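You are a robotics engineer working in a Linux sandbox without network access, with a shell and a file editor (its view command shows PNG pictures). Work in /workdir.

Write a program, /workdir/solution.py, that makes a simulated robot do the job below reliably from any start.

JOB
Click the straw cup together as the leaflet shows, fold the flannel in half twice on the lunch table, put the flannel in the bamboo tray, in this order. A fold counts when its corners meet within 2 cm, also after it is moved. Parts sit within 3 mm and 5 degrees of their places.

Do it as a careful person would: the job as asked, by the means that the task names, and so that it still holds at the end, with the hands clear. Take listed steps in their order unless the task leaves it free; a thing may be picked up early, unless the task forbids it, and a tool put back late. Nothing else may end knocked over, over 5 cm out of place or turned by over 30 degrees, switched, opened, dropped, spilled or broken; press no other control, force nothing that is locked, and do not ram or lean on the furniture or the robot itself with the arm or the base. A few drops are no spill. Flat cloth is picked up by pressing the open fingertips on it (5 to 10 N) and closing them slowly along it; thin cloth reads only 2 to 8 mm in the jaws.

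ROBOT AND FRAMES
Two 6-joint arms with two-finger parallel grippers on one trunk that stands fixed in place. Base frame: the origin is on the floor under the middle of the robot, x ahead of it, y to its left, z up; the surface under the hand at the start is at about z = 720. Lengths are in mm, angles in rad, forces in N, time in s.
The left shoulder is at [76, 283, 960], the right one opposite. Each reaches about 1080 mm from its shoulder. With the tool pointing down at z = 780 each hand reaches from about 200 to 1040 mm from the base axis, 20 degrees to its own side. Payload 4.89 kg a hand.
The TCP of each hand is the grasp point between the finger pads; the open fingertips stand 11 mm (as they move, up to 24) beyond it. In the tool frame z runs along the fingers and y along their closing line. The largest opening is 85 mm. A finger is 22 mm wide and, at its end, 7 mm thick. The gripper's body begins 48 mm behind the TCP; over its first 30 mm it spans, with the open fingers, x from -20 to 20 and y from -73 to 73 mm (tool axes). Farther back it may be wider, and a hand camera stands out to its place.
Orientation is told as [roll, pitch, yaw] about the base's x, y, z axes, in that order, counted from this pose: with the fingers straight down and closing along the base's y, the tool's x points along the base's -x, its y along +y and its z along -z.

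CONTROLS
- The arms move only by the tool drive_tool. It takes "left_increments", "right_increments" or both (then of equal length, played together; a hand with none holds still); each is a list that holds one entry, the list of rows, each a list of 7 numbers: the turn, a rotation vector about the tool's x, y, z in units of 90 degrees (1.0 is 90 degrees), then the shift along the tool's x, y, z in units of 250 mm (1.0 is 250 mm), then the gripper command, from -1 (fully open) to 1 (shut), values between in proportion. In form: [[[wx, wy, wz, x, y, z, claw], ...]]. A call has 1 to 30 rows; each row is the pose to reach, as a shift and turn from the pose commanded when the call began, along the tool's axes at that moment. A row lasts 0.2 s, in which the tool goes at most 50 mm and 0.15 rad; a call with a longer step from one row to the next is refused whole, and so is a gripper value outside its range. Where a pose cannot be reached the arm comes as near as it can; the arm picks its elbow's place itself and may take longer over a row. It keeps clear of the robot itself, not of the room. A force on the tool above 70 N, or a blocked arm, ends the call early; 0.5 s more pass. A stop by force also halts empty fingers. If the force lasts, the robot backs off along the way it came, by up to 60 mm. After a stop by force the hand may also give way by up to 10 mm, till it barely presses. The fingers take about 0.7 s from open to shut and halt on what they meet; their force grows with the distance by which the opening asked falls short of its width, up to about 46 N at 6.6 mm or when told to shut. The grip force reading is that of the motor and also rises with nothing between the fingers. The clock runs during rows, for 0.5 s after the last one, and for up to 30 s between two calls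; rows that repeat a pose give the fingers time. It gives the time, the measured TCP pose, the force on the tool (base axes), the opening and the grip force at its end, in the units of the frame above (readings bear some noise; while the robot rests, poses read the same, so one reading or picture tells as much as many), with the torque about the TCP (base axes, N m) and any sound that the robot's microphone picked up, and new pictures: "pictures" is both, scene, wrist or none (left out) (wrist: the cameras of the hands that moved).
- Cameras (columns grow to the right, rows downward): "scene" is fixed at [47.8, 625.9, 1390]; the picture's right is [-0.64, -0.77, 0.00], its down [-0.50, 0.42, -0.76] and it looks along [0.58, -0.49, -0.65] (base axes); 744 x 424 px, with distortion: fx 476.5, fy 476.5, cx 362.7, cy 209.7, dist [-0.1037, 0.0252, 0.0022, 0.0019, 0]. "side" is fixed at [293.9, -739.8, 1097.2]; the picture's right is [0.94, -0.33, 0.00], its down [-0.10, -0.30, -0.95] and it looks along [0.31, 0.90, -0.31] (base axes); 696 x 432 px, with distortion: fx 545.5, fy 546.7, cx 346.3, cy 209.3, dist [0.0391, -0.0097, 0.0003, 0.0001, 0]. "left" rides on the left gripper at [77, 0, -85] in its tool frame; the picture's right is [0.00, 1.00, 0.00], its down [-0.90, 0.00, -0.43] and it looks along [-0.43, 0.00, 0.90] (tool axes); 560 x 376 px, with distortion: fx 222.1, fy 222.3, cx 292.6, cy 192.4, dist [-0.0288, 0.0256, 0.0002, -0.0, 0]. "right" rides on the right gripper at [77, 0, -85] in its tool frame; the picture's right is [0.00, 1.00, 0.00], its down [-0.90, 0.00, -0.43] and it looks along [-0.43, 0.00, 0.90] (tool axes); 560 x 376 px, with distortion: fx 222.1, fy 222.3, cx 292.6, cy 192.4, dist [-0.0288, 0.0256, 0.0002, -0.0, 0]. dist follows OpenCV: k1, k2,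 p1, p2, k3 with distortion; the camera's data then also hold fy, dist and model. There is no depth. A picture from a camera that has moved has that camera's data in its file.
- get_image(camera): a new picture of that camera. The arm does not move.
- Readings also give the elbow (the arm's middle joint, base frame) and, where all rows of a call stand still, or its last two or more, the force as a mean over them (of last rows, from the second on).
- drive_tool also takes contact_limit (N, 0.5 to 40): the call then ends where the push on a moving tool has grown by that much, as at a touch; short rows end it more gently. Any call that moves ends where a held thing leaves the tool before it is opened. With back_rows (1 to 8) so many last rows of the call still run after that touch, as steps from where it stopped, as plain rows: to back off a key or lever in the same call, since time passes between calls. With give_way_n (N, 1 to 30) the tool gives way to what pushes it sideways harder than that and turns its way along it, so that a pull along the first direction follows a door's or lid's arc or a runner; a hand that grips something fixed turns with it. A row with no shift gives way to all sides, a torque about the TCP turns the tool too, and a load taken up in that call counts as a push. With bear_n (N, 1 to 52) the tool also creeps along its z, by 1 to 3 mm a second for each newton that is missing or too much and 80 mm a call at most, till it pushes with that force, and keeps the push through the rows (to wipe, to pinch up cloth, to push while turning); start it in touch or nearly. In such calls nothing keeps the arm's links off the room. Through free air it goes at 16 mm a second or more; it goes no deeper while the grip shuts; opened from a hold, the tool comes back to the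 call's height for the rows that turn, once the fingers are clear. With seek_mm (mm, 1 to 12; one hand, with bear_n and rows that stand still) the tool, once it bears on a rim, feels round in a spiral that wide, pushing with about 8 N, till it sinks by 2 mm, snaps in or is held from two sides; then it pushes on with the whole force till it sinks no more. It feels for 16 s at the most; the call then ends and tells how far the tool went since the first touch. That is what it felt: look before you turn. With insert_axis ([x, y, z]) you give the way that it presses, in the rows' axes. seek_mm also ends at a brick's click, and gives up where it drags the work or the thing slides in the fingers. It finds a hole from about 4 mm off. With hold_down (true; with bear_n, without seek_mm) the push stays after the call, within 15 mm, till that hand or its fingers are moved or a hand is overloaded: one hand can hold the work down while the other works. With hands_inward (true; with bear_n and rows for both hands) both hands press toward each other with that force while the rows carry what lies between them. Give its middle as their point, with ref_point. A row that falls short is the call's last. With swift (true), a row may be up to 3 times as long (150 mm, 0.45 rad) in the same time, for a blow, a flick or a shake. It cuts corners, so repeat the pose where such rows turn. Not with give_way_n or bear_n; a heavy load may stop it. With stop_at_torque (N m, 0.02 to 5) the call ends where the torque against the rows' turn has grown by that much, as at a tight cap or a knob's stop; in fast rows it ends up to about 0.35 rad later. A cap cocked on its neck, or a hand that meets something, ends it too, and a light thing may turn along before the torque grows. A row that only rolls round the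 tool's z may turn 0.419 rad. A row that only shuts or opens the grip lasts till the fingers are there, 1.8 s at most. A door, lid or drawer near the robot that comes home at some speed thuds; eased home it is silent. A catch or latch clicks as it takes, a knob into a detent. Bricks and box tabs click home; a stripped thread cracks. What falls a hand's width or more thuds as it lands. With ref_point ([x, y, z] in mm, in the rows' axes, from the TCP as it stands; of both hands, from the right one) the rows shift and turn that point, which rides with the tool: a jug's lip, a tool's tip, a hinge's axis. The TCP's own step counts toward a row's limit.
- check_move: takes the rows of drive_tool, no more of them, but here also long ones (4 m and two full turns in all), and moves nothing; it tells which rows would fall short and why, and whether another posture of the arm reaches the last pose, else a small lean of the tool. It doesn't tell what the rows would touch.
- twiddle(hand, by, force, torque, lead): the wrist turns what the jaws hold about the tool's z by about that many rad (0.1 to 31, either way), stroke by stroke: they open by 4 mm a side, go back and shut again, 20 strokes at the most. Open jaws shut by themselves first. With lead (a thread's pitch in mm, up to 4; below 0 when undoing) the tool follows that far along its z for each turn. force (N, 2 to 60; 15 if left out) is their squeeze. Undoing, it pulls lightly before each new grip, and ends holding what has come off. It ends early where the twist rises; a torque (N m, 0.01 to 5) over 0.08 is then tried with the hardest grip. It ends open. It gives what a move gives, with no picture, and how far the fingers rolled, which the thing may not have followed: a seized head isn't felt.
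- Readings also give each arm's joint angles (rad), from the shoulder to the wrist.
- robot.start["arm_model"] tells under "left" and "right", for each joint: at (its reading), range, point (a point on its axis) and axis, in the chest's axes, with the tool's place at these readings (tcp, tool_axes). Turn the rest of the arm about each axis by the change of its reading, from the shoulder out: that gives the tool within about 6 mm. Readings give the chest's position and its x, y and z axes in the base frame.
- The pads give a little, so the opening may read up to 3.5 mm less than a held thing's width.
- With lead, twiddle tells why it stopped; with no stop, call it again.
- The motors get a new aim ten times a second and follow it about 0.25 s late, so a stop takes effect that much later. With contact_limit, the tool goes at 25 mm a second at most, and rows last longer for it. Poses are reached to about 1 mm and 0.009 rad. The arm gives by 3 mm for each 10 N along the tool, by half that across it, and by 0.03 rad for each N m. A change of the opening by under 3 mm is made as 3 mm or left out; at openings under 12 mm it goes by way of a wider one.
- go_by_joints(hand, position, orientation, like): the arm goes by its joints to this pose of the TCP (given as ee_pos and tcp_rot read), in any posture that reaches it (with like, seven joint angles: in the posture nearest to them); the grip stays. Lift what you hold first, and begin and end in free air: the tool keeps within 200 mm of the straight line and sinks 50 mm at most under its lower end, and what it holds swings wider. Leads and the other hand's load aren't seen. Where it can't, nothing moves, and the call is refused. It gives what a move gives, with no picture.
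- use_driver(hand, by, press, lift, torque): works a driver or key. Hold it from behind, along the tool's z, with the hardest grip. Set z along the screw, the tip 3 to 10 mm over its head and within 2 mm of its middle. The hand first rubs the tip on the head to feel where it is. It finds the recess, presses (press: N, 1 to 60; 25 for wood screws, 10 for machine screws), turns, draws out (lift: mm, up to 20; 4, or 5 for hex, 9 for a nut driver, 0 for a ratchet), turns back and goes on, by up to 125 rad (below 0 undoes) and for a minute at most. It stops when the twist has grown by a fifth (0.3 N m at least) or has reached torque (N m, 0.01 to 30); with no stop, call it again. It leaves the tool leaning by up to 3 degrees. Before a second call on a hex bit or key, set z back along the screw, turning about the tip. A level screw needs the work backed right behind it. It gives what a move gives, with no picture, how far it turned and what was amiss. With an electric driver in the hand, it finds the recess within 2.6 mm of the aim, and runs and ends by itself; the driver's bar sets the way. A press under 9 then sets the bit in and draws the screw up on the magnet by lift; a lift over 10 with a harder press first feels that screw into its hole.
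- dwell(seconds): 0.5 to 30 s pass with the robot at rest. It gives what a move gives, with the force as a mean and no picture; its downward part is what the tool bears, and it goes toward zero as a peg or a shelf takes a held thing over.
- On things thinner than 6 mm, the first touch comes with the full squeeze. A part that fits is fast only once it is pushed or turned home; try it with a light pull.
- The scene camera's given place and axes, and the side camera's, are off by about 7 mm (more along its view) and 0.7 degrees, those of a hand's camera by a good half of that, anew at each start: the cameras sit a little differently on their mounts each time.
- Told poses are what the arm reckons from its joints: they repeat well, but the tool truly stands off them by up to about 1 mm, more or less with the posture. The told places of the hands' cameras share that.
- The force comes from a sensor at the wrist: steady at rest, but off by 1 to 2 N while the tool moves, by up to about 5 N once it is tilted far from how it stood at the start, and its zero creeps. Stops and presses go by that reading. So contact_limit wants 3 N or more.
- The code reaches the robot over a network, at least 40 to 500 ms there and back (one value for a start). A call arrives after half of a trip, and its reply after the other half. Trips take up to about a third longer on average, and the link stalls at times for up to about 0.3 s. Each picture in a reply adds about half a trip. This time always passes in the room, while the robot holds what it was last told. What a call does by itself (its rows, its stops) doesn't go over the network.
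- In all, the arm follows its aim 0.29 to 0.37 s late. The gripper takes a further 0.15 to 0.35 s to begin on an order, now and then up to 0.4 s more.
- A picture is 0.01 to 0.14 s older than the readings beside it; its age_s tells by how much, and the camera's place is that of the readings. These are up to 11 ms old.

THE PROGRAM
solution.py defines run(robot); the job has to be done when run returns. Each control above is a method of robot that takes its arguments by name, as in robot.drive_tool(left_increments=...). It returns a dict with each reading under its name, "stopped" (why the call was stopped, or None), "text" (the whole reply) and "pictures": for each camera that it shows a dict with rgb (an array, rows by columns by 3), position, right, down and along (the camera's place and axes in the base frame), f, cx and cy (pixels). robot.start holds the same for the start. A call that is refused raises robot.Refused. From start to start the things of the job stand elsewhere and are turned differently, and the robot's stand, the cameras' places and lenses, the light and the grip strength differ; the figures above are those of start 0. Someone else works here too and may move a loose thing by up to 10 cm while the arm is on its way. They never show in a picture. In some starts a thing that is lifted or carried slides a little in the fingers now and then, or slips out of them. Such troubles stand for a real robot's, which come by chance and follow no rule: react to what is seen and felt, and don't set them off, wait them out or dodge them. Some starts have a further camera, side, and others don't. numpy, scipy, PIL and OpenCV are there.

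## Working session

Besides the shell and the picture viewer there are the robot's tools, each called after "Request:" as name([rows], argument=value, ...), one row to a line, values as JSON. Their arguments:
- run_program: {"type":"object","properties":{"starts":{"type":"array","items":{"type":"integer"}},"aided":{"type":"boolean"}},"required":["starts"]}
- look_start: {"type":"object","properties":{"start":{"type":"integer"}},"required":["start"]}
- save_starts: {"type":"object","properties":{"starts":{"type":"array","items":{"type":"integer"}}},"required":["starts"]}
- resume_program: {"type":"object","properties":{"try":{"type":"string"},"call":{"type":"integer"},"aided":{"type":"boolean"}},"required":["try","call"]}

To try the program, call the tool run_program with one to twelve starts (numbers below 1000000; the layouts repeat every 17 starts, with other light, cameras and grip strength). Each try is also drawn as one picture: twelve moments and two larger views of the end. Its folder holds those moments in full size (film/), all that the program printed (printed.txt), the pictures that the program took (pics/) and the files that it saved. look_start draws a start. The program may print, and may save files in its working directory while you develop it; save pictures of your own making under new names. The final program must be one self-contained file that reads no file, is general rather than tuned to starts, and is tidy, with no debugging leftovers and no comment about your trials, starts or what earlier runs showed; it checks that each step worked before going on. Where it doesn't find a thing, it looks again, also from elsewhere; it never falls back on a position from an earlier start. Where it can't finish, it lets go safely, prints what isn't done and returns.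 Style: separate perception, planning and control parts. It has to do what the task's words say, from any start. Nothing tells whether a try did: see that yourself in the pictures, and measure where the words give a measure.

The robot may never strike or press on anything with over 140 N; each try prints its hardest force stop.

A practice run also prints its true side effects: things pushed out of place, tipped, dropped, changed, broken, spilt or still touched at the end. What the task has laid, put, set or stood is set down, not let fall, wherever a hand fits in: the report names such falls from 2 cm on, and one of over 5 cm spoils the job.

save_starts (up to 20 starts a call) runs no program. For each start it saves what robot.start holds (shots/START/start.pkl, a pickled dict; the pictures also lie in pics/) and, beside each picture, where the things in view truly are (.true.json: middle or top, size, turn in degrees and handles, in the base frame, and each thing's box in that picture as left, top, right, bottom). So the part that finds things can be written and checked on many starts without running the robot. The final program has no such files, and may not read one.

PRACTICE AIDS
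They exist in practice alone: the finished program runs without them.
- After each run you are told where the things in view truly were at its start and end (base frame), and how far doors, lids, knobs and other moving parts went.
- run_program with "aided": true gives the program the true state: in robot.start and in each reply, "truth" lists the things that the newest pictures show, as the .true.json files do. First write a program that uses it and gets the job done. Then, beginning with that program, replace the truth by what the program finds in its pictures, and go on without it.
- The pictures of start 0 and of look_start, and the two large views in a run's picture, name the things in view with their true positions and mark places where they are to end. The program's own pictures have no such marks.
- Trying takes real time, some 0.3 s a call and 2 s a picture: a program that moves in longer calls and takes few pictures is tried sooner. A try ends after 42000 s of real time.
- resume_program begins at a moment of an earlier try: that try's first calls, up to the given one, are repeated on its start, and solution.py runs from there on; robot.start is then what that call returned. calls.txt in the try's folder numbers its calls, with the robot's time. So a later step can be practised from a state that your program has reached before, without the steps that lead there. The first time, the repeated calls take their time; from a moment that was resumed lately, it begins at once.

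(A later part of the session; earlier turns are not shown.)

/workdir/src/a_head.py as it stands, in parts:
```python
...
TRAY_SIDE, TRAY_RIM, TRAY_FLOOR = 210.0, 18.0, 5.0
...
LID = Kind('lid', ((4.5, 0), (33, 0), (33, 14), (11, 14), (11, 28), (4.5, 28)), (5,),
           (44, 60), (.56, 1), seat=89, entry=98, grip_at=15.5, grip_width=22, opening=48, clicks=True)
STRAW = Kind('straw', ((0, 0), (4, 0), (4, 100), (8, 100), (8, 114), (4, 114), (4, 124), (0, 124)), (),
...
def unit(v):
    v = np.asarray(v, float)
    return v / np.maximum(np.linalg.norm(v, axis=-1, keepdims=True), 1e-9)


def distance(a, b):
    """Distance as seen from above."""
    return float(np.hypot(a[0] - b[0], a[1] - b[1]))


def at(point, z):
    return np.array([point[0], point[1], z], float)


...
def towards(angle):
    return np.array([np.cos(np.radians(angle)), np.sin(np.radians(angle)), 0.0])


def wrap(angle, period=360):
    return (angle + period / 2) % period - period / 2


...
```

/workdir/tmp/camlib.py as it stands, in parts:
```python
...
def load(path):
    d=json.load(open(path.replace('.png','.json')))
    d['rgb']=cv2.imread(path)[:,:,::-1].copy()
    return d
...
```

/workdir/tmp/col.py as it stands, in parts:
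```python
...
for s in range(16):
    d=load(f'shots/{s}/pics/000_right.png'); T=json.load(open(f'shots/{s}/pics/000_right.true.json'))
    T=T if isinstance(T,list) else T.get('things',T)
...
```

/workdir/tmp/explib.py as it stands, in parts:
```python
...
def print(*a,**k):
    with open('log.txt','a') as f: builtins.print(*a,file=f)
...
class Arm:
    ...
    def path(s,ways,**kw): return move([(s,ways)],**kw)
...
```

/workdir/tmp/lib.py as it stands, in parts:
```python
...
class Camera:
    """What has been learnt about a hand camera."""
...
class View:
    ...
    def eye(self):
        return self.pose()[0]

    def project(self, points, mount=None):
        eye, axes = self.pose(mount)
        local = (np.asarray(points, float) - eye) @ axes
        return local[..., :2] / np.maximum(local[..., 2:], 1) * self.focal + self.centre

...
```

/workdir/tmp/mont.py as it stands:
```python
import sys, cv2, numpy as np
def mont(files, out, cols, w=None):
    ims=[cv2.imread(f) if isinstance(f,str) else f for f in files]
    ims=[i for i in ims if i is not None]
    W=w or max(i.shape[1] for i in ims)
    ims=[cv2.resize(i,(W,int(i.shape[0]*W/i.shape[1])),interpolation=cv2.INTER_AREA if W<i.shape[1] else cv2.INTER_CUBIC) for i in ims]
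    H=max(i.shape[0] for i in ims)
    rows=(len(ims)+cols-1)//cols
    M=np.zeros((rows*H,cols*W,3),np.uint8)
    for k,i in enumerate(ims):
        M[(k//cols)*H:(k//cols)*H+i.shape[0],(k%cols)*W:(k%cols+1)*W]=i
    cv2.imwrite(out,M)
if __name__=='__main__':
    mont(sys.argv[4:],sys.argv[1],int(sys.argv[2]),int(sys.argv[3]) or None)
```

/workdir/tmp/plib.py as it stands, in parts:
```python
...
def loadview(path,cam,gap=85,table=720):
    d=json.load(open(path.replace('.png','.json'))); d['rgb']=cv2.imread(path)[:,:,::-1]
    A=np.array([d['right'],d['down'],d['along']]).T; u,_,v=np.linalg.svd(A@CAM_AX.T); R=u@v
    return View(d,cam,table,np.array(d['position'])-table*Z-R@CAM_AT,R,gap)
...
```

View /workdir/tmp/a.png

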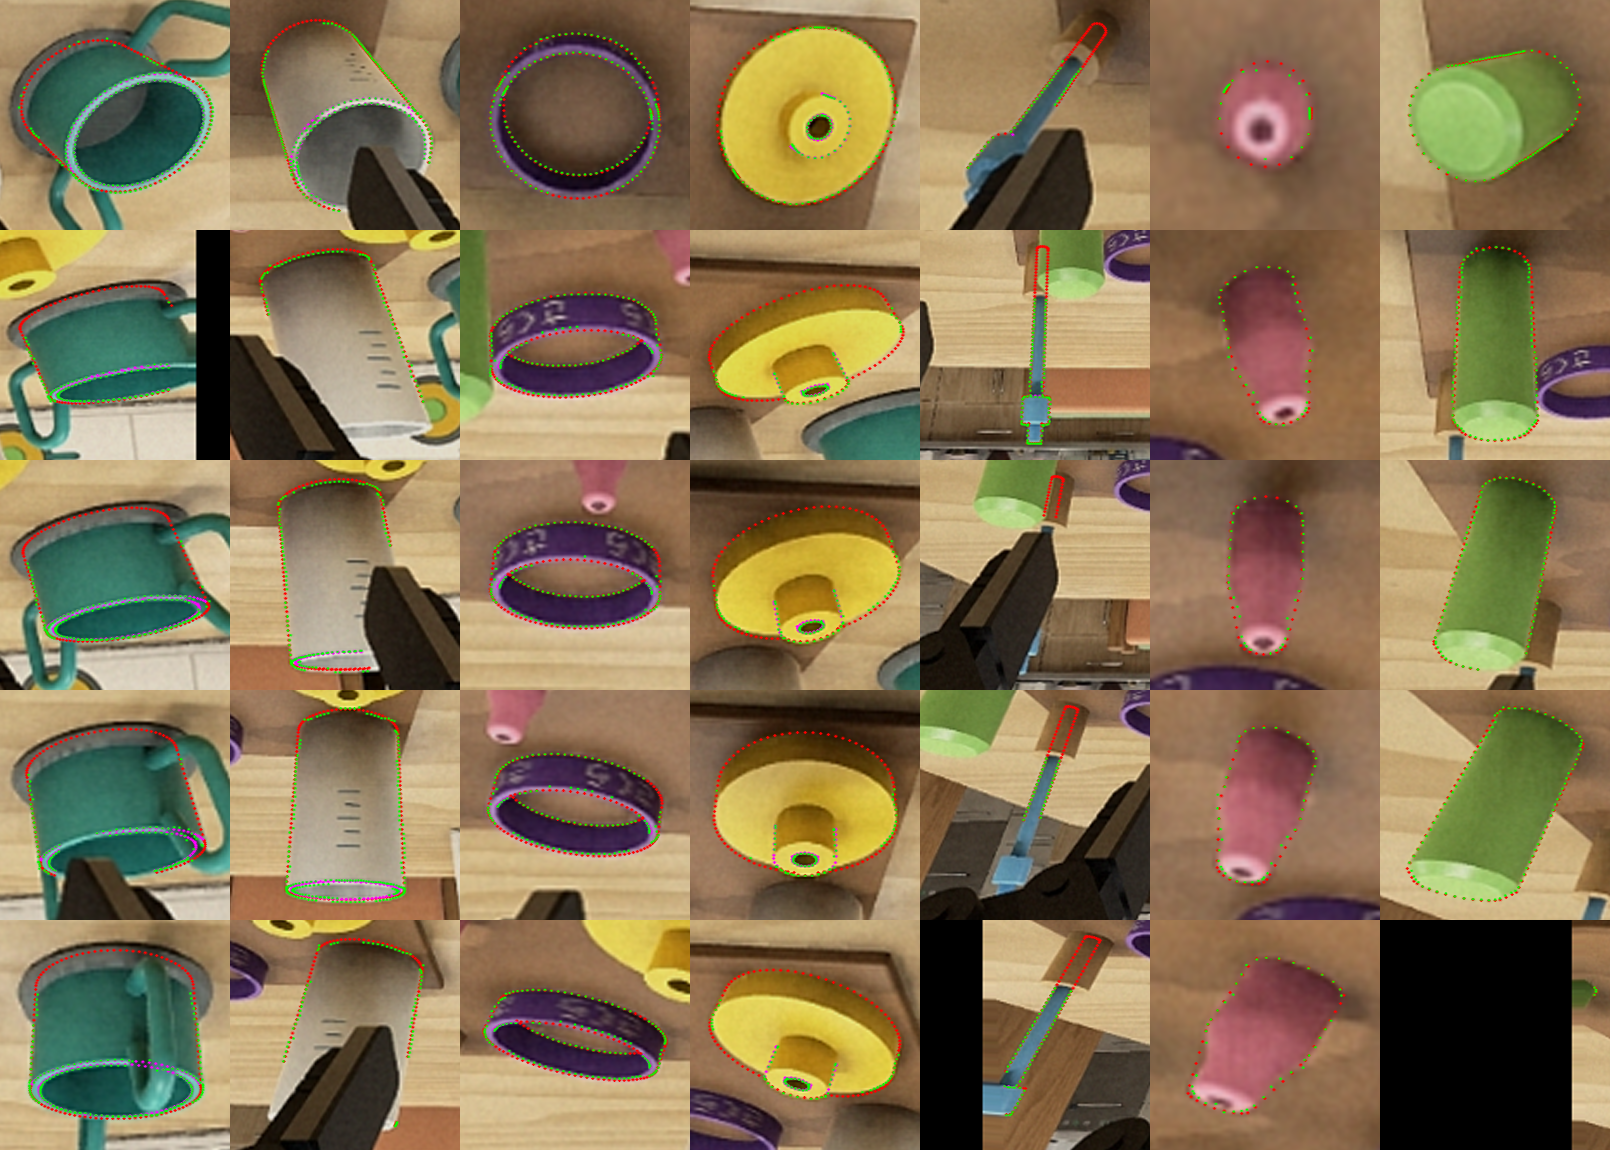

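```bash
cd /workdir; sed -i 's/(44, 60), (.56, 1), seat=89/(41, 60), (.6, 1), seat=89/' src/a_head.py; cat > src/d_table.py <<'EOF'
# ---------------------------------------------------------------------------
# Perception: table, board, tray and flannel
# ---------------------------------------------------------------------------

Rectangle = namedtuple('Rectangle', 'centre heading corners')


def seen_from_above(view, image, centre, size, step, angle=0):
    """The image laid out on the level of centre (rows along angle), where it is valid, and the places."""
    rows, columns = (np.arange(-s / 2, s / 2 + step / 2, step) for s in size)
    places = centre + rows[:, None, None] * towards(angle) + columns[None, :, None] * towards(angle + 90)
    pixels = view.project(places).astype(np.float32)
    laid_out = cv2.remap(image.astype(np.float32), pixels, None, cv2.INTER_LINEAR)
    valid = cv2.remap(view.clear.astype(np.float32), pixels, None, cv2.INTER_LINEAR) > .99
    return laid_out, valid, places


def find_table_edge(view):
    """x of the table's near edge, where the dark floor meets the light top; or None."""
    light, valid, places = seen_from_above(view, view.value, at((400, view.eye[1]), 0), (500, 500), 1)
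    rows = np.flatnonzero(valid.mean(1) > .5)
    profile = np.array([np.median(light[r][valid[r]]) for r in rows])
    if len(rows) < 60:
        return None
    rise = np.convolve(profile, np.r_[np.ones(8), -np.ones(8)] / 8, 'valid')
    return float(places[rows[np.argmax(rise) + 8], 0, 0]) if rise.max() > .15 else None


def find_rectangle(views, sides, near, spread):
    """The rectangle with these sides whose edges show best within spread of a place; or None."""
    step, best, best_score = 2.5, None, .42
    half = np.round(np.array(sides) / 2 / step).astype(int)
    size = [2 * spread + 1.2 * max(sides)] * 2
    for angle in np.arange(0, 90 if sides[0] == sides[1] else 180, 2.5):
        strength, seen = np.zeros(2, object), 0
        for view in views:
            tone, valid, places = seen_from_above(view, np.log(view.rgb.mean(2) + .05), near, size, step, angle)
            valid = cv2.erode(valid.astype(np.float32), np.ones((5, 5)))
            slopes = [np.abs(cv2.Sobel(tone, cv2.CV_32F, k, 1 - k)) / 8 for k in (0, 1)]
            for k in (0, 1):
                strength[k] = strength[k] + np.clip((slopes[k] - slopes[1 - k]) / .05, 0, 1) * valid
            seen = seen + valid
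        scores = []
        for k in (0, 1):
            box = (int(1.7 * half[1 - k]) | 1, 3)[::1 - 2 * k]
            line = cv2.blur(strength[k], box) / np.maximum(cv2.blur(seen, box), .35)
            scores += [np.roll(line, s * half[k], k) for s in (1, -1)]
        score = np.sqrt(np.clip(scores, 0, 1)).mean(0) ** 2 * (np.linalg.norm(places - near, axis=-1) < spread)
        if score.max() > best_score:
            centre = places.reshape(-1, 3)[np.argmax(score)]
            corners = [centre + a * sides[0] / 2 * towards(angle) + b * sides[1] / 2 * towards(angle + 90)
                       for a, b in ((1, 1), (-1, 1), (-1, -1), (1, -1))]
            best, best_score = Rectangle(centre, float(angle), np.array(corners)), score.max()
    return best


class Patch:
    """The flannel's outline as seen from above."""

    def __init__(self, border, whole):
        self.border, self.whole = border, whole
        flat = border[:, :2].astype(np.float32)
        moments = cv2.moments(flat)
        self.area = moments['m00']
        self.centre = np.array([moments['m10'] / self.area, moments['m01'] / self.area, 0])
        self.heading = wrap(cv2.minAreaRect(flat)[2], 90)

    def corners(self):
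        """Near left, near right, far right and far left corner, from lines through its four sides."""
        tips = [self.border[np.argmax(self.border @ towards(self.heading + a))] for a in (135, -135, -45, 45)]
        lines = []
        for a, b in zip(tips, np.roll(tips, -1, 0)):
            length, way = distance(a, b), unit(b - a)
            along, off = (self.border - a) @ way, (self.border - a) @ np.cross(Z, way)
            on_side = (along > .08 * length) & (along < .92 * length) & (np.abs(off) < 35)
            if on_side.sum() < 10:
                return np.array(tips)
            dx, dy, x, y = cv2.fitLine(self.border[on_side, :2].astype(np.float32), cv2.DIST_L1, 0, .01, .01).ravel()
            lines.append((dy, -dx, dx * y - dy * x))
        crossings = np.cross(np.roll(lines, 1, 0), lines)
        return crossings / (crossings[:, 2:] + 1e-12) * [1, 1, 0]

    def sides(self):
        """Lengths of the near, right, far and left side."""
        corners = self.corners()
        return np.linalg.norm(np.roll(corners, -1, 0) - corners, axis=1)

    def raggedness(self):
        """How far the outline strays from its four straight sides."""
        corners = self.corners()
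        polygon = corners[:, :2].astype(np.float32)
        strays = [abs(cv2.pointPolygonTest(polygon, (float(x), float(y)), True)) for x, y, _ in self.border[::4]]
        return max(max(strays), max(np.linalg.norm(self.border - c, axis=1).min() for c in corners))

    def tips(self, arm_length=32):
        """Pointed places of the outline, best corners first: (place, inward direction, fault)."""
        count = len(self.border)
        k = int(arm_length * count / np.linalg.norm(np.diff(self.border, axis=0), axis=1).sum())
        before, after = np.roll(self.border, k, 0) - self.border, np.roll(self.border, -k, 0) - self.border
        inward = unit(unit(before) + unit(after))
        opening = np.degrees(np.arccos((unit(before) * unit(after)).sum(1).clip(-1, 1)))
        polygon, found = self.border[:, :2].astype(np.float32), []
        for i in np.argsort(opening):
            probe = self.border[i] + 8 * inward[i]
            if opening[i] > 140:
                break
            if (cv2.pointPolygonTest(polygon, (float(probe[0]), float(probe[1])), False) > 0
                    and all(distance(self.border[i], t[0]) > 45 for t in found)):
                chord = min(np.linalg.norm(before[i]), np.linalg.norm(after[i]))
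                found.append((self.border[i], inward[i], abs(opening[i] - 88) + 4 * (arm_length - chord)))
        return sorted(found, key=lambda t: t[2])


def find_flannel(view, table_edge, level=3.0):
    """The largest patch in the flannel's colour on the table; or None."""
    smooth = cv2.GaussianBlur(view.rgb, (0, 0), .7)
    yellow = (1 - smooth[..., 2] / np.maximum(smooth[..., 1], .02)) * ((view.hue > 15) & (view.hue < 52))
    laid_out, valid, places = seen_from_above(view, yellow * (view.value > .25),
                                              at((table_edge + 225, view.eye[1]), level), (490, 1100), 1)
    core = cv2.erode(((laid_out > .44) & valid).astype(np.uint8), np.ones((15, 15))) > 0
    if core.sum() < 2500:
        return None
    threshold = (np.median(laid_out[core]) + np.median(laid_out[valid & (laid_out < .4) & (laid_out > .05)])) / 2
    mask = cv2.morphologyEx(((laid_out > threshold) & valid).astype(np.uint8), cv2.MORPH_OPEN,
                            cv2.getStructuringElement(cv2.MORPH_ELLIPSE, (7, 7)))
    borders = cv2.findContours(mask, cv2.RETR_EXTERNAL, cv2.CHAIN_APPROX_NONE)[0]
    columns, rows = max(borders, key=cv2.contourArea)[:, 0].T
    at_limit = cv2.erode(valid.astype(np.uint8), np.ones((7, 7)))[rows, columns] == 0
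    return Patch(places[rows, columns] * [1, 1, 0], whole=at_limit.sum() < 10)


EOF
cat > tmp/t2.py <<'EOF'
from plib import *
def T(path,n):
    T=json.load(open(path.replace('.png','.true.json'))); T=T if isinstance(T,list) else T.get('things',T)
    return next((t for t in T if n in t['name']),None)
for s in range(17):
    L,R=f'shots/{s}/pics/000_left.png',f'shots/{s}/pics/000_right.png'
    vl,vr=loadview(L,Camera()),loadview(R,Camera()); tb=T(L,'lunch') or T(R,'lunch'); e=tb['top'][0]-380
    out=f"{s} edge {[None if x is None else round(x-e) for x in (find_table_edge(vl),find_table_edge(vr))]}"
    t0=time.time()
    for v,p,n,sides,near in((vl,L,'bamboo',(204,204),at((e+210,tb['top'][1]+330),TRAY_RIM)),(vr,R,'board',(165,230),at((e+210,tb['top'][1]-300),8))):
        t=T(p,n); r=find_rectangle([v],sides,near,180)
        out+=f" {n} "+(str(((r.centre[:2]-t['centre'][:2]).round().tolist(),round(wrap(r.heading-t['yaw'],90)))) if r and t else str((bool(r),bool(t))))
    print(out,round(time.time()-t0,1))
EOF
python3 tmp/t2.py
```

```text
0 edge [None, None] bamboo ([-6.0, -5.0], 2) board ([-2.0, 2.0], 0) 1.0
1 edge [None, -18] bamboo ([2.0, -3.0], 1) board ([4.0, -0.0], 0) 1.1
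2 edge [None, None] bamboo ([-8.0, -9.0], 3) board ([-3.0, -6.0], 0) 1.0
3 edge [-26, None] bamboo ([-16.0, -7.0], 0) board ([2.0, 1.0], 0) 1.0
4 edge [-24, -26] bamboo ([-18.0, -16.0], 0) board ([-3.0, -0.0], 0) 1.1
5 edge [-30, -22] bamboo ([-13.0, -3.0], 1) board ([5.0, -2.0], 2) 1.1
6 edge [-28, -21] bamboo ([-5.0, -7.0], 0) board ([6.0, -1.0], -1) 1.2
7 edge [None, None] bamboo ([4.0, -6.0], 6) board ([-3.0, -3.0], 0) 1.1
8 edge [-27, -26] bamboo ([-5.0, -3.0], -2) board ([-6.0, 0.0], 1) 1.2
9 edge [None, -24] bamboo ([-11.0, -3.0], 0) board ([-4.0, -3.0], 0) 1.4
10 edge [-26, None] bamboo ([-14.0, -1.0], 0) board ([-6.0, 2.0], 2) 1.4
11 edge [None, -26] bamboo ([-4.0, -10.0], 0) board ([-6.0, 3.0], -2) 1.2
12 edge [None, -28] bamboo ([-4.0, -7.0], 1) board ([-3.0, -6.0], 0) 1.5
13 edge [None, -18] bamboo ([-0.0, -2.0], -2) board ([2.0, -3.0], 0) 1.6
14 edge [-24, None] bamboo ([-10.0, -9.0], 0) board ([2.0, 4.0], 0) 1.6
15 edge [None, None] bamboo ([-4.0, -3.0], -2) board ([-6.0, -3.0], 0) 1.6
16 edge [-27, -23] bamboo ([-7.0, -2.0], 0) board (False, False) 1.7
```

```bash
cd /workdir && ls src tmp && cat src/a_head.py
```

```text
src:
a_head.py
b_view.py
c_parts.py
d_table.py

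tmp:
a.png
an11.py
b.png
camlib.py
col.py
exp10.py
exp11.py
exp12.py
exp13.py
exp14.py
exp7.py
exp8.py
exp9.py
explib.py
geo.py
lib.py
logtool.py
m.png
mont.py
pinchview.py
plib.py
t1.py
t2.py
"""Assemble the straw cup, fold the flannel twice and put it in the bamboo tray.

Lengths are in mm and angles in degrees. x and y are those of the robot's base;
z is the height above the table top.
"""
from collections import namedtuple
from dataclasses import dataclass, replace

import cv2
import numpy as np
from scipy.ndimage import map_coordinates
from scipy.optimize import least_squares
from scipy.spatial.transform import Rotation

# ---------------------------------------------------------------------------
# What is known of the robot and the things
# ---------------------------------------------------------------------------

TABLE_HEIGHT = 720.0
WIDE_OPEN = 85.0
BOARD_THICKNESS = 8.0
HANDLE_REACH, HANDLE_TOP = 70.0, 72.0
STAND_TOP = 45.0
TRAY_SIDE, TRAY_RIM, TRAY_FLOOR = 210.0, 18.0, 5.0
CLOTH_SIDE = 292.0

X, Y, Z = np.eye(3)


@dataclass(frozen=True)
class Kind:
    """A round part of the cup."""
    name: str
    section: tuple      # closed outline (radius, height), outer wall first
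    creases: tuple      # corners of the section that show as edges from above
    hue: tuple
    saturation: tuple
    seat: float         # height of its foot in the finished cup
    entry: float        # height of its foot where it starts to engage
    grip_at: float      # height of the fingertips above its foot
    grip_width: float
    opening: float      # jaws before the grip
    hidden: float = 0   # height below which something else usually covers it
    clicks: bool = False

    @property
    def height(self):
        return max(h for _, h in self.section)

    @property
    def radius(self):
        return max(r for r, _ in self.section)


HOLDER = Kind('holder', ((0, 0), (34, 0), (34, 46), (30.5, 46), (30.5, 8), (0, 8)), (2, 3),
              (150, 186), (.2, 1), seat=0, entry=0, grip_at=27, grip_width=57, opening=85, hidden=14)
LINER = Kind('liner', ((0, 0), (30, 0), (30, 90), (27.5, 90), (27.5, 3), (0, 3)), (2, 3),
             (0, 360), (0, .2), seat=8, entry=46, grip_at=66, grip_width=60, opening=82, hidden=56)
BAND = Kind('band', ((30.5, 0), (33.5, 0), (33.5, 14), (30.5, 14)), (),
            (250, 320), (.16, 1), seat=46, entry=98, grip_at=3, grip_width=67, opening=85)
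LID = Kind('lid', ((4.5, 0), (33, 0), (33, 14), (11, 14), (11, 28), (4.5, 28)), (5,),
           (41, 60), (.6, 1), seat=89, entry=98, grip_at=15.5, grip_width=22, opening=48, clicks=True)
STRAW = Kind('straw', ((0, 0), (4, 0), (4, 100), (8, 100), (8, 114), (4, 114), (4, 124), (0, 124)), (),
             (188, 225), (.2, 1), seat=17, entry=117, grip_at=101, grip_width=16, opening=38, hidden=42)
MOUTHPIECE = Kind('mouthpiece', ((0, 0), (7.4, 0), (7.4, 16), (4.5, 30), (0, 30)), (),
                  (322, 368), (.2, 1), seat=131, entry=141, grip_at=2.5, grip_width=15, opening=38, clicks=True)
COVER = Kind('cover', ((0, 0), (14.5, 0), (14.5, 65), (12, 68), (0, 68)), (),
             (68, 125), (.25, 1), seat=101, entry=161, grip_at=40, grip_width=29, opening=52, clicks=True)
PARTS = (LINER, BAND, LID, STRAW, MOUTHPIECE, COVER)    # in the leaflet's order


class Trouble(Exception):
    """A step cannot be finished."""


# ---------------------------------------------------------------------------
# Geometry
# ---------------------------------------------------------------------------

def unit(v):
    v = np.asarray(v, float)
    return v / np.maximum(np.linalg.norm(v, axis=-1, keepdims=True), 1e-9)


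def distance(a, b):
    """Distance as seen from above."""
    return float(np.hypot(a[0] - b[0], a[1] - b[1]))


def at(point, z):
    return np.array([point[0], point[1], z], float)


def heading(v):
    return float(np.degrees(np.arctan2(v[1], v[0])))


def towards(angle):
    return np.array([np.cos(np.radians(angle)), np.sin(np.radians(angle)), 0.0])


def wrap(angle, period=360):
    return (angle + period / 2) % period - period / 2


def turn(axis, angle):
    return Rotation.from_rotvec(unit(axis) * np.radians(angle)).as_matrix()


def angle_between(a, b):
    return float(np.degrees(np.arccos(np.clip(unit(a) @ unit(b), -1, 1))))


def frame_on(axis):
    """Axes (as columns) whose third is the given one."""
    first = unit(np.cross(Y if abs(axis[1]) < .9 else X, axis))
    return np.column_stack([first, np.cross(axis, first), axis])


def pointing_down(yaw):
    """Tool axes with the fingers down; the camera is on the side of -towards(yaw)."""
    return turn(Z, yaw) @ np.diag([-1.0, 1.0, -1.0])


def leaned(axes, side, angle):
    """The tool axes with the wrist leaned toward a side."""
    return turn(np.cross(Z, side), angle) @ axes


def finger_reach(gap):
    """How far the fingertips stand beyond the TCP at this opening."""
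    return 24 - 57.15 * (1 - np.sqrt(1 - (gap / 114.3 - .103) ** 2))


def hand_boxes(gap):
    """Boxes (low corner, high corner) in the tool frame that cover the hand."""
    half, tip = gap / 2, finger_reach(gap)
    boxes = [((-20, -half - 31, -78), (20, half + 31, -48)),
             ((-40, -64, -170), (40, 64, -78)),
             ((35, -28, -125), (105, 28, -72))]
    for low, high, width, start, end in ((0, 9, 11, tip - 22, tip), (0, 15, 12, tip - 40, tip - 22),
                                         (0, 31, 20, -48, tip - 40)):
        boxes += [((-width, half + low, start), (width, half + high, end)),
                  ((-width, -half - high, start), (width, -half - low, end))]
    return np.array(boxes, float)


@dataclass(frozen=True)
class Body:
    """A part at a place: the middle of its foot and the direction of its axis."""
    kind: Kind
    foot: np.ndarray
    axis: np.ndarray

    def point(self, height):
        return self.foot + self.axis * height

    @property
    def middle(self):
        return self.point(self.kind.height / 2)

    @property
    def tilt(self):
        return angle_between(self.axis, Z)

    def surface(self, spacing=5.0, lowest=0.0):
        """Points spread over its walls."""
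        rings, section = [], np.array(self.kind.section, float)
        for a, b in zip(section, np.roll(section, -1, 0)):
            count = int(np.ceil(np.linalg.norm(b - a) / spacing))
            for r, h in a + np.outer((np.arange(count) + .5) / count, b - a):
                if h >= lowest:
                    t = np.linspace(0, 2 * np.pi, max(6, int(2 * np.pi * r / spacing)), endpoint=False)
                    rings.append(np.column_stack([r * np.cos(t), r * np.sin(t), np.full(len(t), h)]))
        return self.foot + np.vstack(rings) @ frame_on(self.axis).T

    def carried(self, origin, axes):
        """The body, given in a frame, in the coordinates that the frame is given in."""
        return Body(self.kind, origin + axes @ self.foot, axes @ self.axis)

    def seen_from(self, origin, axes):
        return Body(self.kind, (self.foot - origin) @ axes, self.axis @ axes)
```

```bash
cd /workdir && cat src/b_view.py src/c_parts.py
```

```text
# ---------------------------------------------------------------------------
# Perception: pictures
# ---------------------------------------------------------------------------

class Camera:
    """What has been learnt about a hand camera."""

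    def __init__(self):
        self.mount = np.zeros(6)    # shift (mm) and turn (rad) from the told place, in its own axes
        self.gains = None           # colour balance that gives the table a set tone


class View:
    """A hand camera's picture without lens distortion, with the hand's pose at that time."""

    def __init__(self, shot, camera, table_height, tcp, tool_axes, gap):
        self.camera, self.tcp, self.tool_axes, self.gap = camera, tcp, tool_axes, gap
        self.told_eye = np.array(shot['position'], float) - table_height * Z
        u, _, vt = np.linalg.svd(np.column_stack([shot['right'], shot['down'], shot['along']]))
        self.told_axes = u @ vt
        self.focal = np.array([shot['f'], shot.get('fy', shot['f'])], float)
        self.centre = np.array([shot['cx'], shot['cy']], float)
        raw = np.asarray(shot['rgb'])[..., :3].astype(np.float32)
        self.size = np.array(raw.shape[1::-1])
        matrix = np.array([[self.focal[0], 0, self.centre[0]], [0, self.focal[1], self.centre[1]], [0, 0, 1]])
        maps = cv2.initUndistortRectifyMap(matrix, np.array(shot.get('dist', np.zeros(5)), float), None,
                                           matrix, tuple(int(n) for n in self.size), cv2.CV_32FC1)
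        raw = cv2.remap(raw, *maps, cv2.INTER_CUBIC, borderMode=cv2.BORDER_REPLICATE).clip(0, 255)
        inside = np.all([(m >= 1) & (m <= n - 2) for m, n in zip(maps, self.size)], 0)
        self.clear = inside & ~self._hand_mask()
        if camera.gains is None:
            camera.gains = table_balance(raw[self.clear])
        self.burnt = raw.max(2) > 250
        self.rgb = raw * camera.gains
        self.rgb /= np.percentile(self.rgb[self.clear].max(1), 75)
        hsv = cv2.cvtColor(cv2.GaussianBlur(self.rgb, (0, 0), .6), cv2.COLOR_RGB2HSV)
        self.hue, self.saturation, self.value = cv2.split(hsv)
        self._masks = {}

    def pose(self, mount=None):
        mount = self.camera.mount if mount is None else mount
        return (self.told_eye + self.told_axes @ mount[:3],
                self.told_axes @ Rotation.from_rotvec(mount[3:]).as_matrix())

    @property
    def eye(self):
        return self.pose()[0]

    def project(self, points, mount=None):
        eye, axes = self.pose(mount)
        local = (np.asarray(points, float) - eye) @ axes
        return local[..., :2] / np.maximum(local[..., 2:], 1) * self.focal + self.centre

    def on_level(self, pixels, z):
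        """Where the rays of these pixels meet the level z."""
        eye, axes = self.pose()
        flat = (np.asarray(pixels, float) - self.centre) / self.focal
        rays = np.concatenate([flat, np.ones_like(flat[..., :1])], -1) @ axes.T
        return eye + rays * (z - eye[2]) / np.minimum(rays[..., 2:], -1e-3)

    def sample(self, image, pixels):
        return map_coordinates(image.astype(np.float32, copy=False), [pixels[..., 1], pixels[..., 0]], order=1)

    def _hand_mask(self):
        mask = np.zeros(self.size[::-1], np.uint8)
        corners = np.array(np.meshgrid([0, 1], [0, 1], [0, 1])).reshape(3, -1).T
        for low, high in hand_boxes(self.gap)[[0, 3, 4, 5, 6, 7, 8]]:
            pixels = self.project(self.tcp + (low + corners * (high - low)) @ self.tool_axes.T)
            cv2.fillConvexPoly(mask, cv2.convexHull(pixels.clip(-3000, 3000).astype(np.int32)), 1)
        return cv2.dilate(mask, np.ones((9, 9), np.uint8)) > 0

    def behind_hand(self, points, margin=1.5):
        """Which points the fingers hide."""
        start = (points - self.tcp) @ self.tool_axes
        way = (self.eye - self.tcp) @ self.tool_axes - start
        way = np.where(np.abs(way) < 1e-6, 1e-6, way)
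        boxes = hand_boxes(self.gap)[[0, 3, 4, 5, 6, 7, 8], :, None]
        a, b = (boxes[:, 0] - margin - start) / way, (boxes[:, 1] + margin - start) / way
        enter, leave = np.minimum(a, b).max(2), np.maximum(a, b).min(2)
        return ((enter < leave) & (leave > 0) & (enter < 1)).any(0)

    def mask(self, kind):
        """The pixels in a part's colour."""
        if kind.name not in self._masks:
            found = (((self.hue - kind.hue[0]) % 360 <= kind.hue[1] - kind.hue[0])
                     & (self.saturation >= kind.saturation[0]) & (self.saturation <= kind.saturation[1])
                     & (self.value > .1))
            self._masks[kind.name] = found.astype(np.float32)
        return self._masks[kind.name]


def table_balance(pixels):
    """Channel gains from a picture that mostly shows the light wooden table."""
    brightness = pixels.sum(1)
    light = pixels[brightness > np.percentile(brightness, 45)]
    unburnt = light[light.max(1) < 250]
    tone = np.median(unburnt if len(unburnt) > 2000 else light, 0)
    return (np.array([1, .87, .64]) / tone).astype(np.float32)


# ---------------------------------------------------------------------------
# Perception: the round parts
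# ---------------------------------------------------------------------------

Outline = namedtuple('Outline', 'points pixels normals outer')


def meets_solid(kind, points, ways):
    """Which rays, given in the part's own frame, pass through its walls."""
    scale = 5
    solid = np.zeros((int(kind.height * scale) + 8, int(kind.radius * scale) + 8), np.uint8)
    cv2.fillPoly(solid, [np.round(np.array(kind.section) * scale + [0, 3]).astype(np.int32)], 1)
    solid = cv2.erode(solid, np.ones((5, 5), np.uint8))
    steps = np.arange(1, np.hypot(kind.height, 2 * kind.radius), 1.2)
    along = points[:, None] + ways[:, None] * steps[:, None]
    row = np.clip(along[..., 2] * scale + 3.5, 0, solid.shape[0] - 1).astype(int)
    column = np.clip(np.hypot(along[..., 0], along[..., 1]) * scale + .5, 0, solid.shape[1] - 1).astype(int)
    return solid[row, column].any(1)


def outline(body, view, lowest=0.0):
    """The edges that a body shows in a view; outer marks those against the background."""
    axes = frame_on(body.axis)
    eye = (view.eye - body.foot) @ axes
    section = np.array(body.kind.section, float)
    sides = np.roll(section, -1, 0) - section
    faces = unit(sides[:, ::-1] * [1, -1])
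    pieces = []
    for i, (r, h) in enumerate(section):
        if r > 0:
            t = np.linspace(0, 2 * np.pi, max(20, int(2.5 * r)), endpoint=False)
            out = np.column_stack([np.cos(t), np.sin(t), 0 * t])
            points = r * out + h * Z
            before, after = (f[0] * out + f[1] * Z for f in (faces[i - 1], faces[i]))
            a, b = (((eye - points) * n).sum(1) > 0 for n in (before, after))
            keep = (a != b) | (a & b & (i in body.kind.creases))
            pieces.append((points[keep], np.cross(Z, out)[keep], (before + after)[keep]))
        if abs(faces[i, 0]) > .1 and r > 0:
            grazing = (r - faces[i, 1] * (eye[2] - h) / faces[i, 0]) / max(np.hypot(*eye[:2]), 1e-6)
            for sign in (1, -1) if abs(grazing) < 1 else ():
                out = towards(heading(eye) + sign * np.degrees(np.arccos(grazing)))
                count = int(np.ceil(np.linalg.norm(sides[i]) / 2.5))
                way = sides[i, 0] * out + sides[i, 1] * Z
                points = r * out + h * Z + np.outer((np.arange(count) + .5) / count, way)
                normal = faces[i, 0] * out + faces[i, 1] * Z
                pieces.append((points, np.tile(unit(way), (count, 1)), np.tile(normal, (count, 1))))
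    points, tangents, normals = (np.vstack(p) for p in zip(*pieces))
    rays = unit(eye - points)
    keep = (points[:, 2] >= lowest) & ~meets_solid(body.kind, points, rays)
    outer = ~meets_solid(body.kind, points, -rays)
    points, tangents, normals = body.foot + points @ axes.T, tangents @ axes.T, normals @ axes.T
    pixels = view.project(points)
    across = unit(view.project(points + .1 * tangents) - pixels)[:, ::-1] * [1, -1]
    across *= np.sign((across * (view.project(points + .1 * normals) - pixels)).sum(1) + 1e-12)[:, None]
    keep &= (pixels > 12).all(1) & (pixels < view.size - 12).all(1) & ~view.behind_hand(points)
    return Outline(points[keep], pixels[keep], across[keep], outer[keep])


def find_edges(body, view, reach, lowest):
    """For the body's outline: the model points, the edges found near them, their normals, weights.

    A wide reach looks for the border of the part's colour, a narrow one for the sharpest step.
    """
    line = outline(body, view, lowest)
    mask = view.mask(body.kind)
    offsets = np.arange(-reach - 1, reach + 1.01, .25 if reach < 3 else .5)
    across = line.pixels[:, None] + line.normals[:, None] * offsets[:, None]
    if reach >= 3:
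        profile = view.sample(cv2.GaussianBlur(mask, (0, 0), 1), across)
        step = (profile[:, :-4] - profile[:, 4:]) * (line.outer | (body.kind is LINER))[:, None]
        enough = .25
    else:
        along = line.normals[:, None, ::-1] * [.8, -.8]
        profile = np.stack([sum(view.sample(view.rgb[..., c], across + k * along) for k in (-1, 0, 1)) / 3
                            for c in range(3)], -1)
        step = np.linalg.norm(profile[:, 6:] - profile[:, :-6], axis=-1)
        offsets = offsets[1:-1]
        if body.kind is not LINER:
            inside = np.maximum(*(view.sample(mask, line.pixels - k * line.normals) for k in (1.5, 3)))
            outside = view.sample(mask, line.pixels + 3.5 * line.normals)
            step *= (~line.outer | (inside > .3) & (outside < .7))[:, None]
        enough = .07
    offsets = offsets[2:-2]
    best = np.argmax(step * np.exp(-.5 * (offsets / reach) ** 2), 1).clip(1, len(offsets) - 2)
    rows = np.arange(len(best))
    for _ in range(4):      # climb to the top of that peak
        best = (best + np.argmax([step[rows, best + k] for k in (-1, 0, 1)], 0) - 1).clip(1, len(offsets) - 2)
    left, top, right = (step[rows, best + k] for k in (-1, 0, 1))
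    good = (top > enough) & (top >= left) & (top >= right)
    shift = offsets[best] + (offsets[1] - offsets[0]) * (left - right) / (2 * (left - 2 * top + right) - 1e-9)
    found = line.pixels + line.normals * shift[:, None]
    return line.points[good], found[good], line.normals[good], np.minimum(top[good] / (4 * enough), 1)


@dataclass
class Guess:
    """A body with the doubt about it: shifts (mm) and turns (degrees) about a pivot, along given axes."""
    body: Body
    shift: tuple
    turn: tuple = (0, 0, 0)
    axes: np.ndarray = None
    pivot: float = None
    lowest: float = None

    def __post_init__(self):
        kind = self.body.kind
        self.axes = np.eye(3) if self.axes is None else self.axes
        self.pivot = kind.height / 2 if self.pivot is None else self.pivot
        self.lowest = kind.hidden if self.lowest is None else self.lowest
        self.doubt = np.r_[self.shift, np.radians(self.turn)]
        self.free = self.doubt > 0

    def varied(self, values):
        change = np.zeros(6)
        change[self.free] = values * self.doubt[self.free]
        axis = Rotation.from_rotvec(self.axes @ change[3:]).apply(self.body.axis)
        pivot = self.body.point(self.pivot) + self.axes @ change[:3]
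        return Body(self.body.kind, pivot - axis * self.pivot, axis)


def moved_along(points, old, new):
    """Points on a body after it has moved from one place to another."""
    swing = Rotation.from_rotvec(np.cross(old.axis, new.axis)).as_matrix()
    return new.foot + (points - old.foot) @ swing.T


def fit(guesses, views, reaches=(8, 4, 2, 1.2), calibrate=False):
    """Move the guessed bodies onto their edges; with calibrate, the camera's mount is found too."""
    camera = views[0].camera
    mount_doubt = np.r_[[2.5] * 3, [.005] * 3]
    ends = np.cumsum([0] + [g.free.sum() for g in guesses])
    values = np.r_[np.zeros(ends[-1]), camera.mount / mount_doubt if calibrate else []]

    def bodies(v):
        return [g.varied(v[a:b]) for g, a, b in zip(guesses, ends, ends[1:])]

    for reach in reaches:
        before = bodies(values)
        edges = [[find_edges(b, view, reach, g.lowest) for view in views] for b, g in zip(before, guesses)]
        spread = max(.35, reach / 4)

        def errors(v):
            mount = v[ends[-1]:] * mount_doubt if calibrate else None
            out = [v]
            for old, new, found in zip(before, bodies(v), edges):
                for view, (points, pixels, normals, weights) in zip(views, found):
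                    off = ((view.project(moved_along(points, old, new), mount) - pixels) * normals).sum(1) / spread
                    out.append(.5 * weights * np.sign(off) * np.sqrt(np.log1p(off ** 2)))
            return np.concatenate(out)

        values = least_squares(errors, values, method='lm', diff_step=None, max_nfev=12 * (len(values) + 1),
                               xtol=1e-3, ftol=1e-3).x
        if calibrate:
            camera.mount = values[ends[-1]:] * mount_doubt
    return bodies(values)


def agreement(body, views, lowest=None):
    """Near 1 where the part's colour fills the body's outline and stops there."""
    kind = body.kind
    lowest = kind.hidden if lowest is None else lowest
    points = body.surface(max(2.5, kind.radius / 6), lowest)
    filled = spilt = weight = 0.0
    for view in views:
        pixels = view.project(points)
        others = np.max([view.mask(k) for k in (HOLDER,) + PARTS if k is not kind and k is not LINER], 0)
        seen = ((pixels > 3).all(1) & (pixels < view.size - 3).all(1) & ~view.behind_hand(points)
                & (view.sample(others, pixels) < .5))
        line = outline(body, view, lowest)
        if seen.mean() > .2 and line.outer.sum() > 5:
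            around = line.pixels[line.outer] + 3.5 * line.normals[line.outer]
            filled += seen.mean() * view.sample(view.mask(kind), pixels[seen]).mean()
            spilt += seen.mean() * view.sample(view.mask(kind), around).mean()
            weight += seen.mean()
    return (filled - spilt) / max(weight, .4)


def resting_places(kind, view):
    """Guesses for the part, standing or lying, from the patches of its colour."""
    mask = cv2.morphologyEx((view.mask(kind) * view.clear).astype(np.uint8), cv2.MORPH_CLOSE, np.ones((3, 3)))
    _, _, stats, centres = cv2.connectedComponentsWithStats(mask)
    for i in 1 + np.argsort(-stats[1:, cv2.CC_STAT_AREA])[:6]:
        if stats[i, cv2.CC_STAT_AREA] < 12:
            break
        level = BOARD_THICKNESS / 2
        for height in {(kind.hidden + kind.height) / 2, kind.height if kind is LINER else kind.height / 2}:
            body = Body(kind, view.on_level(centres[i], level + height) - height * Z, Z)
            yield Guess(body, (15, 15, 4), (6, 6, 0))
        if kind.height > 2 * kind.radius or kind is LINER:
            for axis in map(towards, range(0, 360, 30)):
                body = Body(kind, view.on_level(centres[i], level + kind.radius) - axis * kind.height / 2, axis)
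                yield Guess(body, (15, 15, 4), (15, 15, 20), lowest=0)


def search(kind, views, allowed):
    """The place, among those allowed, at which the part best explains all views; or None."""
    guesses = [g for view in views for g in resting_places(kind, view) if allowed(g.body.middle)]
    ranked = sorted(guesses, key=lambda g: -agreement(g.body, views, g.lowest))
    best, best_score = None, .4
    for standing in (True, False):
        for guess in [g for g in ranked if (g.body.tilt < 45) == standing][:3 if standing else 4]:
            body, = fit([guess], views)
            score = agreement(body, views, guess.lowest) - (0 if standing else .03)
            if score > best_score:
                best, best_score = body, score
    return best


def settled(body):
    """A guess that takes a nearly upright part to stand flat on the table or the board."""
    level = min((0.0, BOARD_THICKNESS), key=lambda z: abs(z - body.foot[2]))
    if body.tilt < 5:
        top = body.point(body.kind.height * .7)
        return Guess(Body(body.kind, at(top, level), Z), (10, 10, 0))
    return Guess(body, (10, 10, 3), (8, 8, 8), lowest=0 if body.tilt > 45 else None)


def handle_points(holder, angle):
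    """Points along both handles, for handles that point at this angle."""
    loop = np.array([(38, 20), (48, 22), (58, 28), (65, 38), (66, 50), (63, 62), (56, 68), (48, 64), (42, 54), (38, 44)])
    return np.vstack([holder.foot + np.outer(loop[:, 0], sign * towards(angle)) + np.outer(loop[:, 1], Z)
                      for sign in (1, -1)])


def handle_heading(holder, views):
    angles = np.arange(-90, 90, 1.5)
    points = np.array([handle_points(holder, a) for a in angles])
    scores = sum(view.sample(cv2.GaussianBlur(view.mask(HOLDER), (0, 0), 2), view.project(points)).sum(1)
                 for view in views)
    return float(angles[np.argmax(scores)])
```

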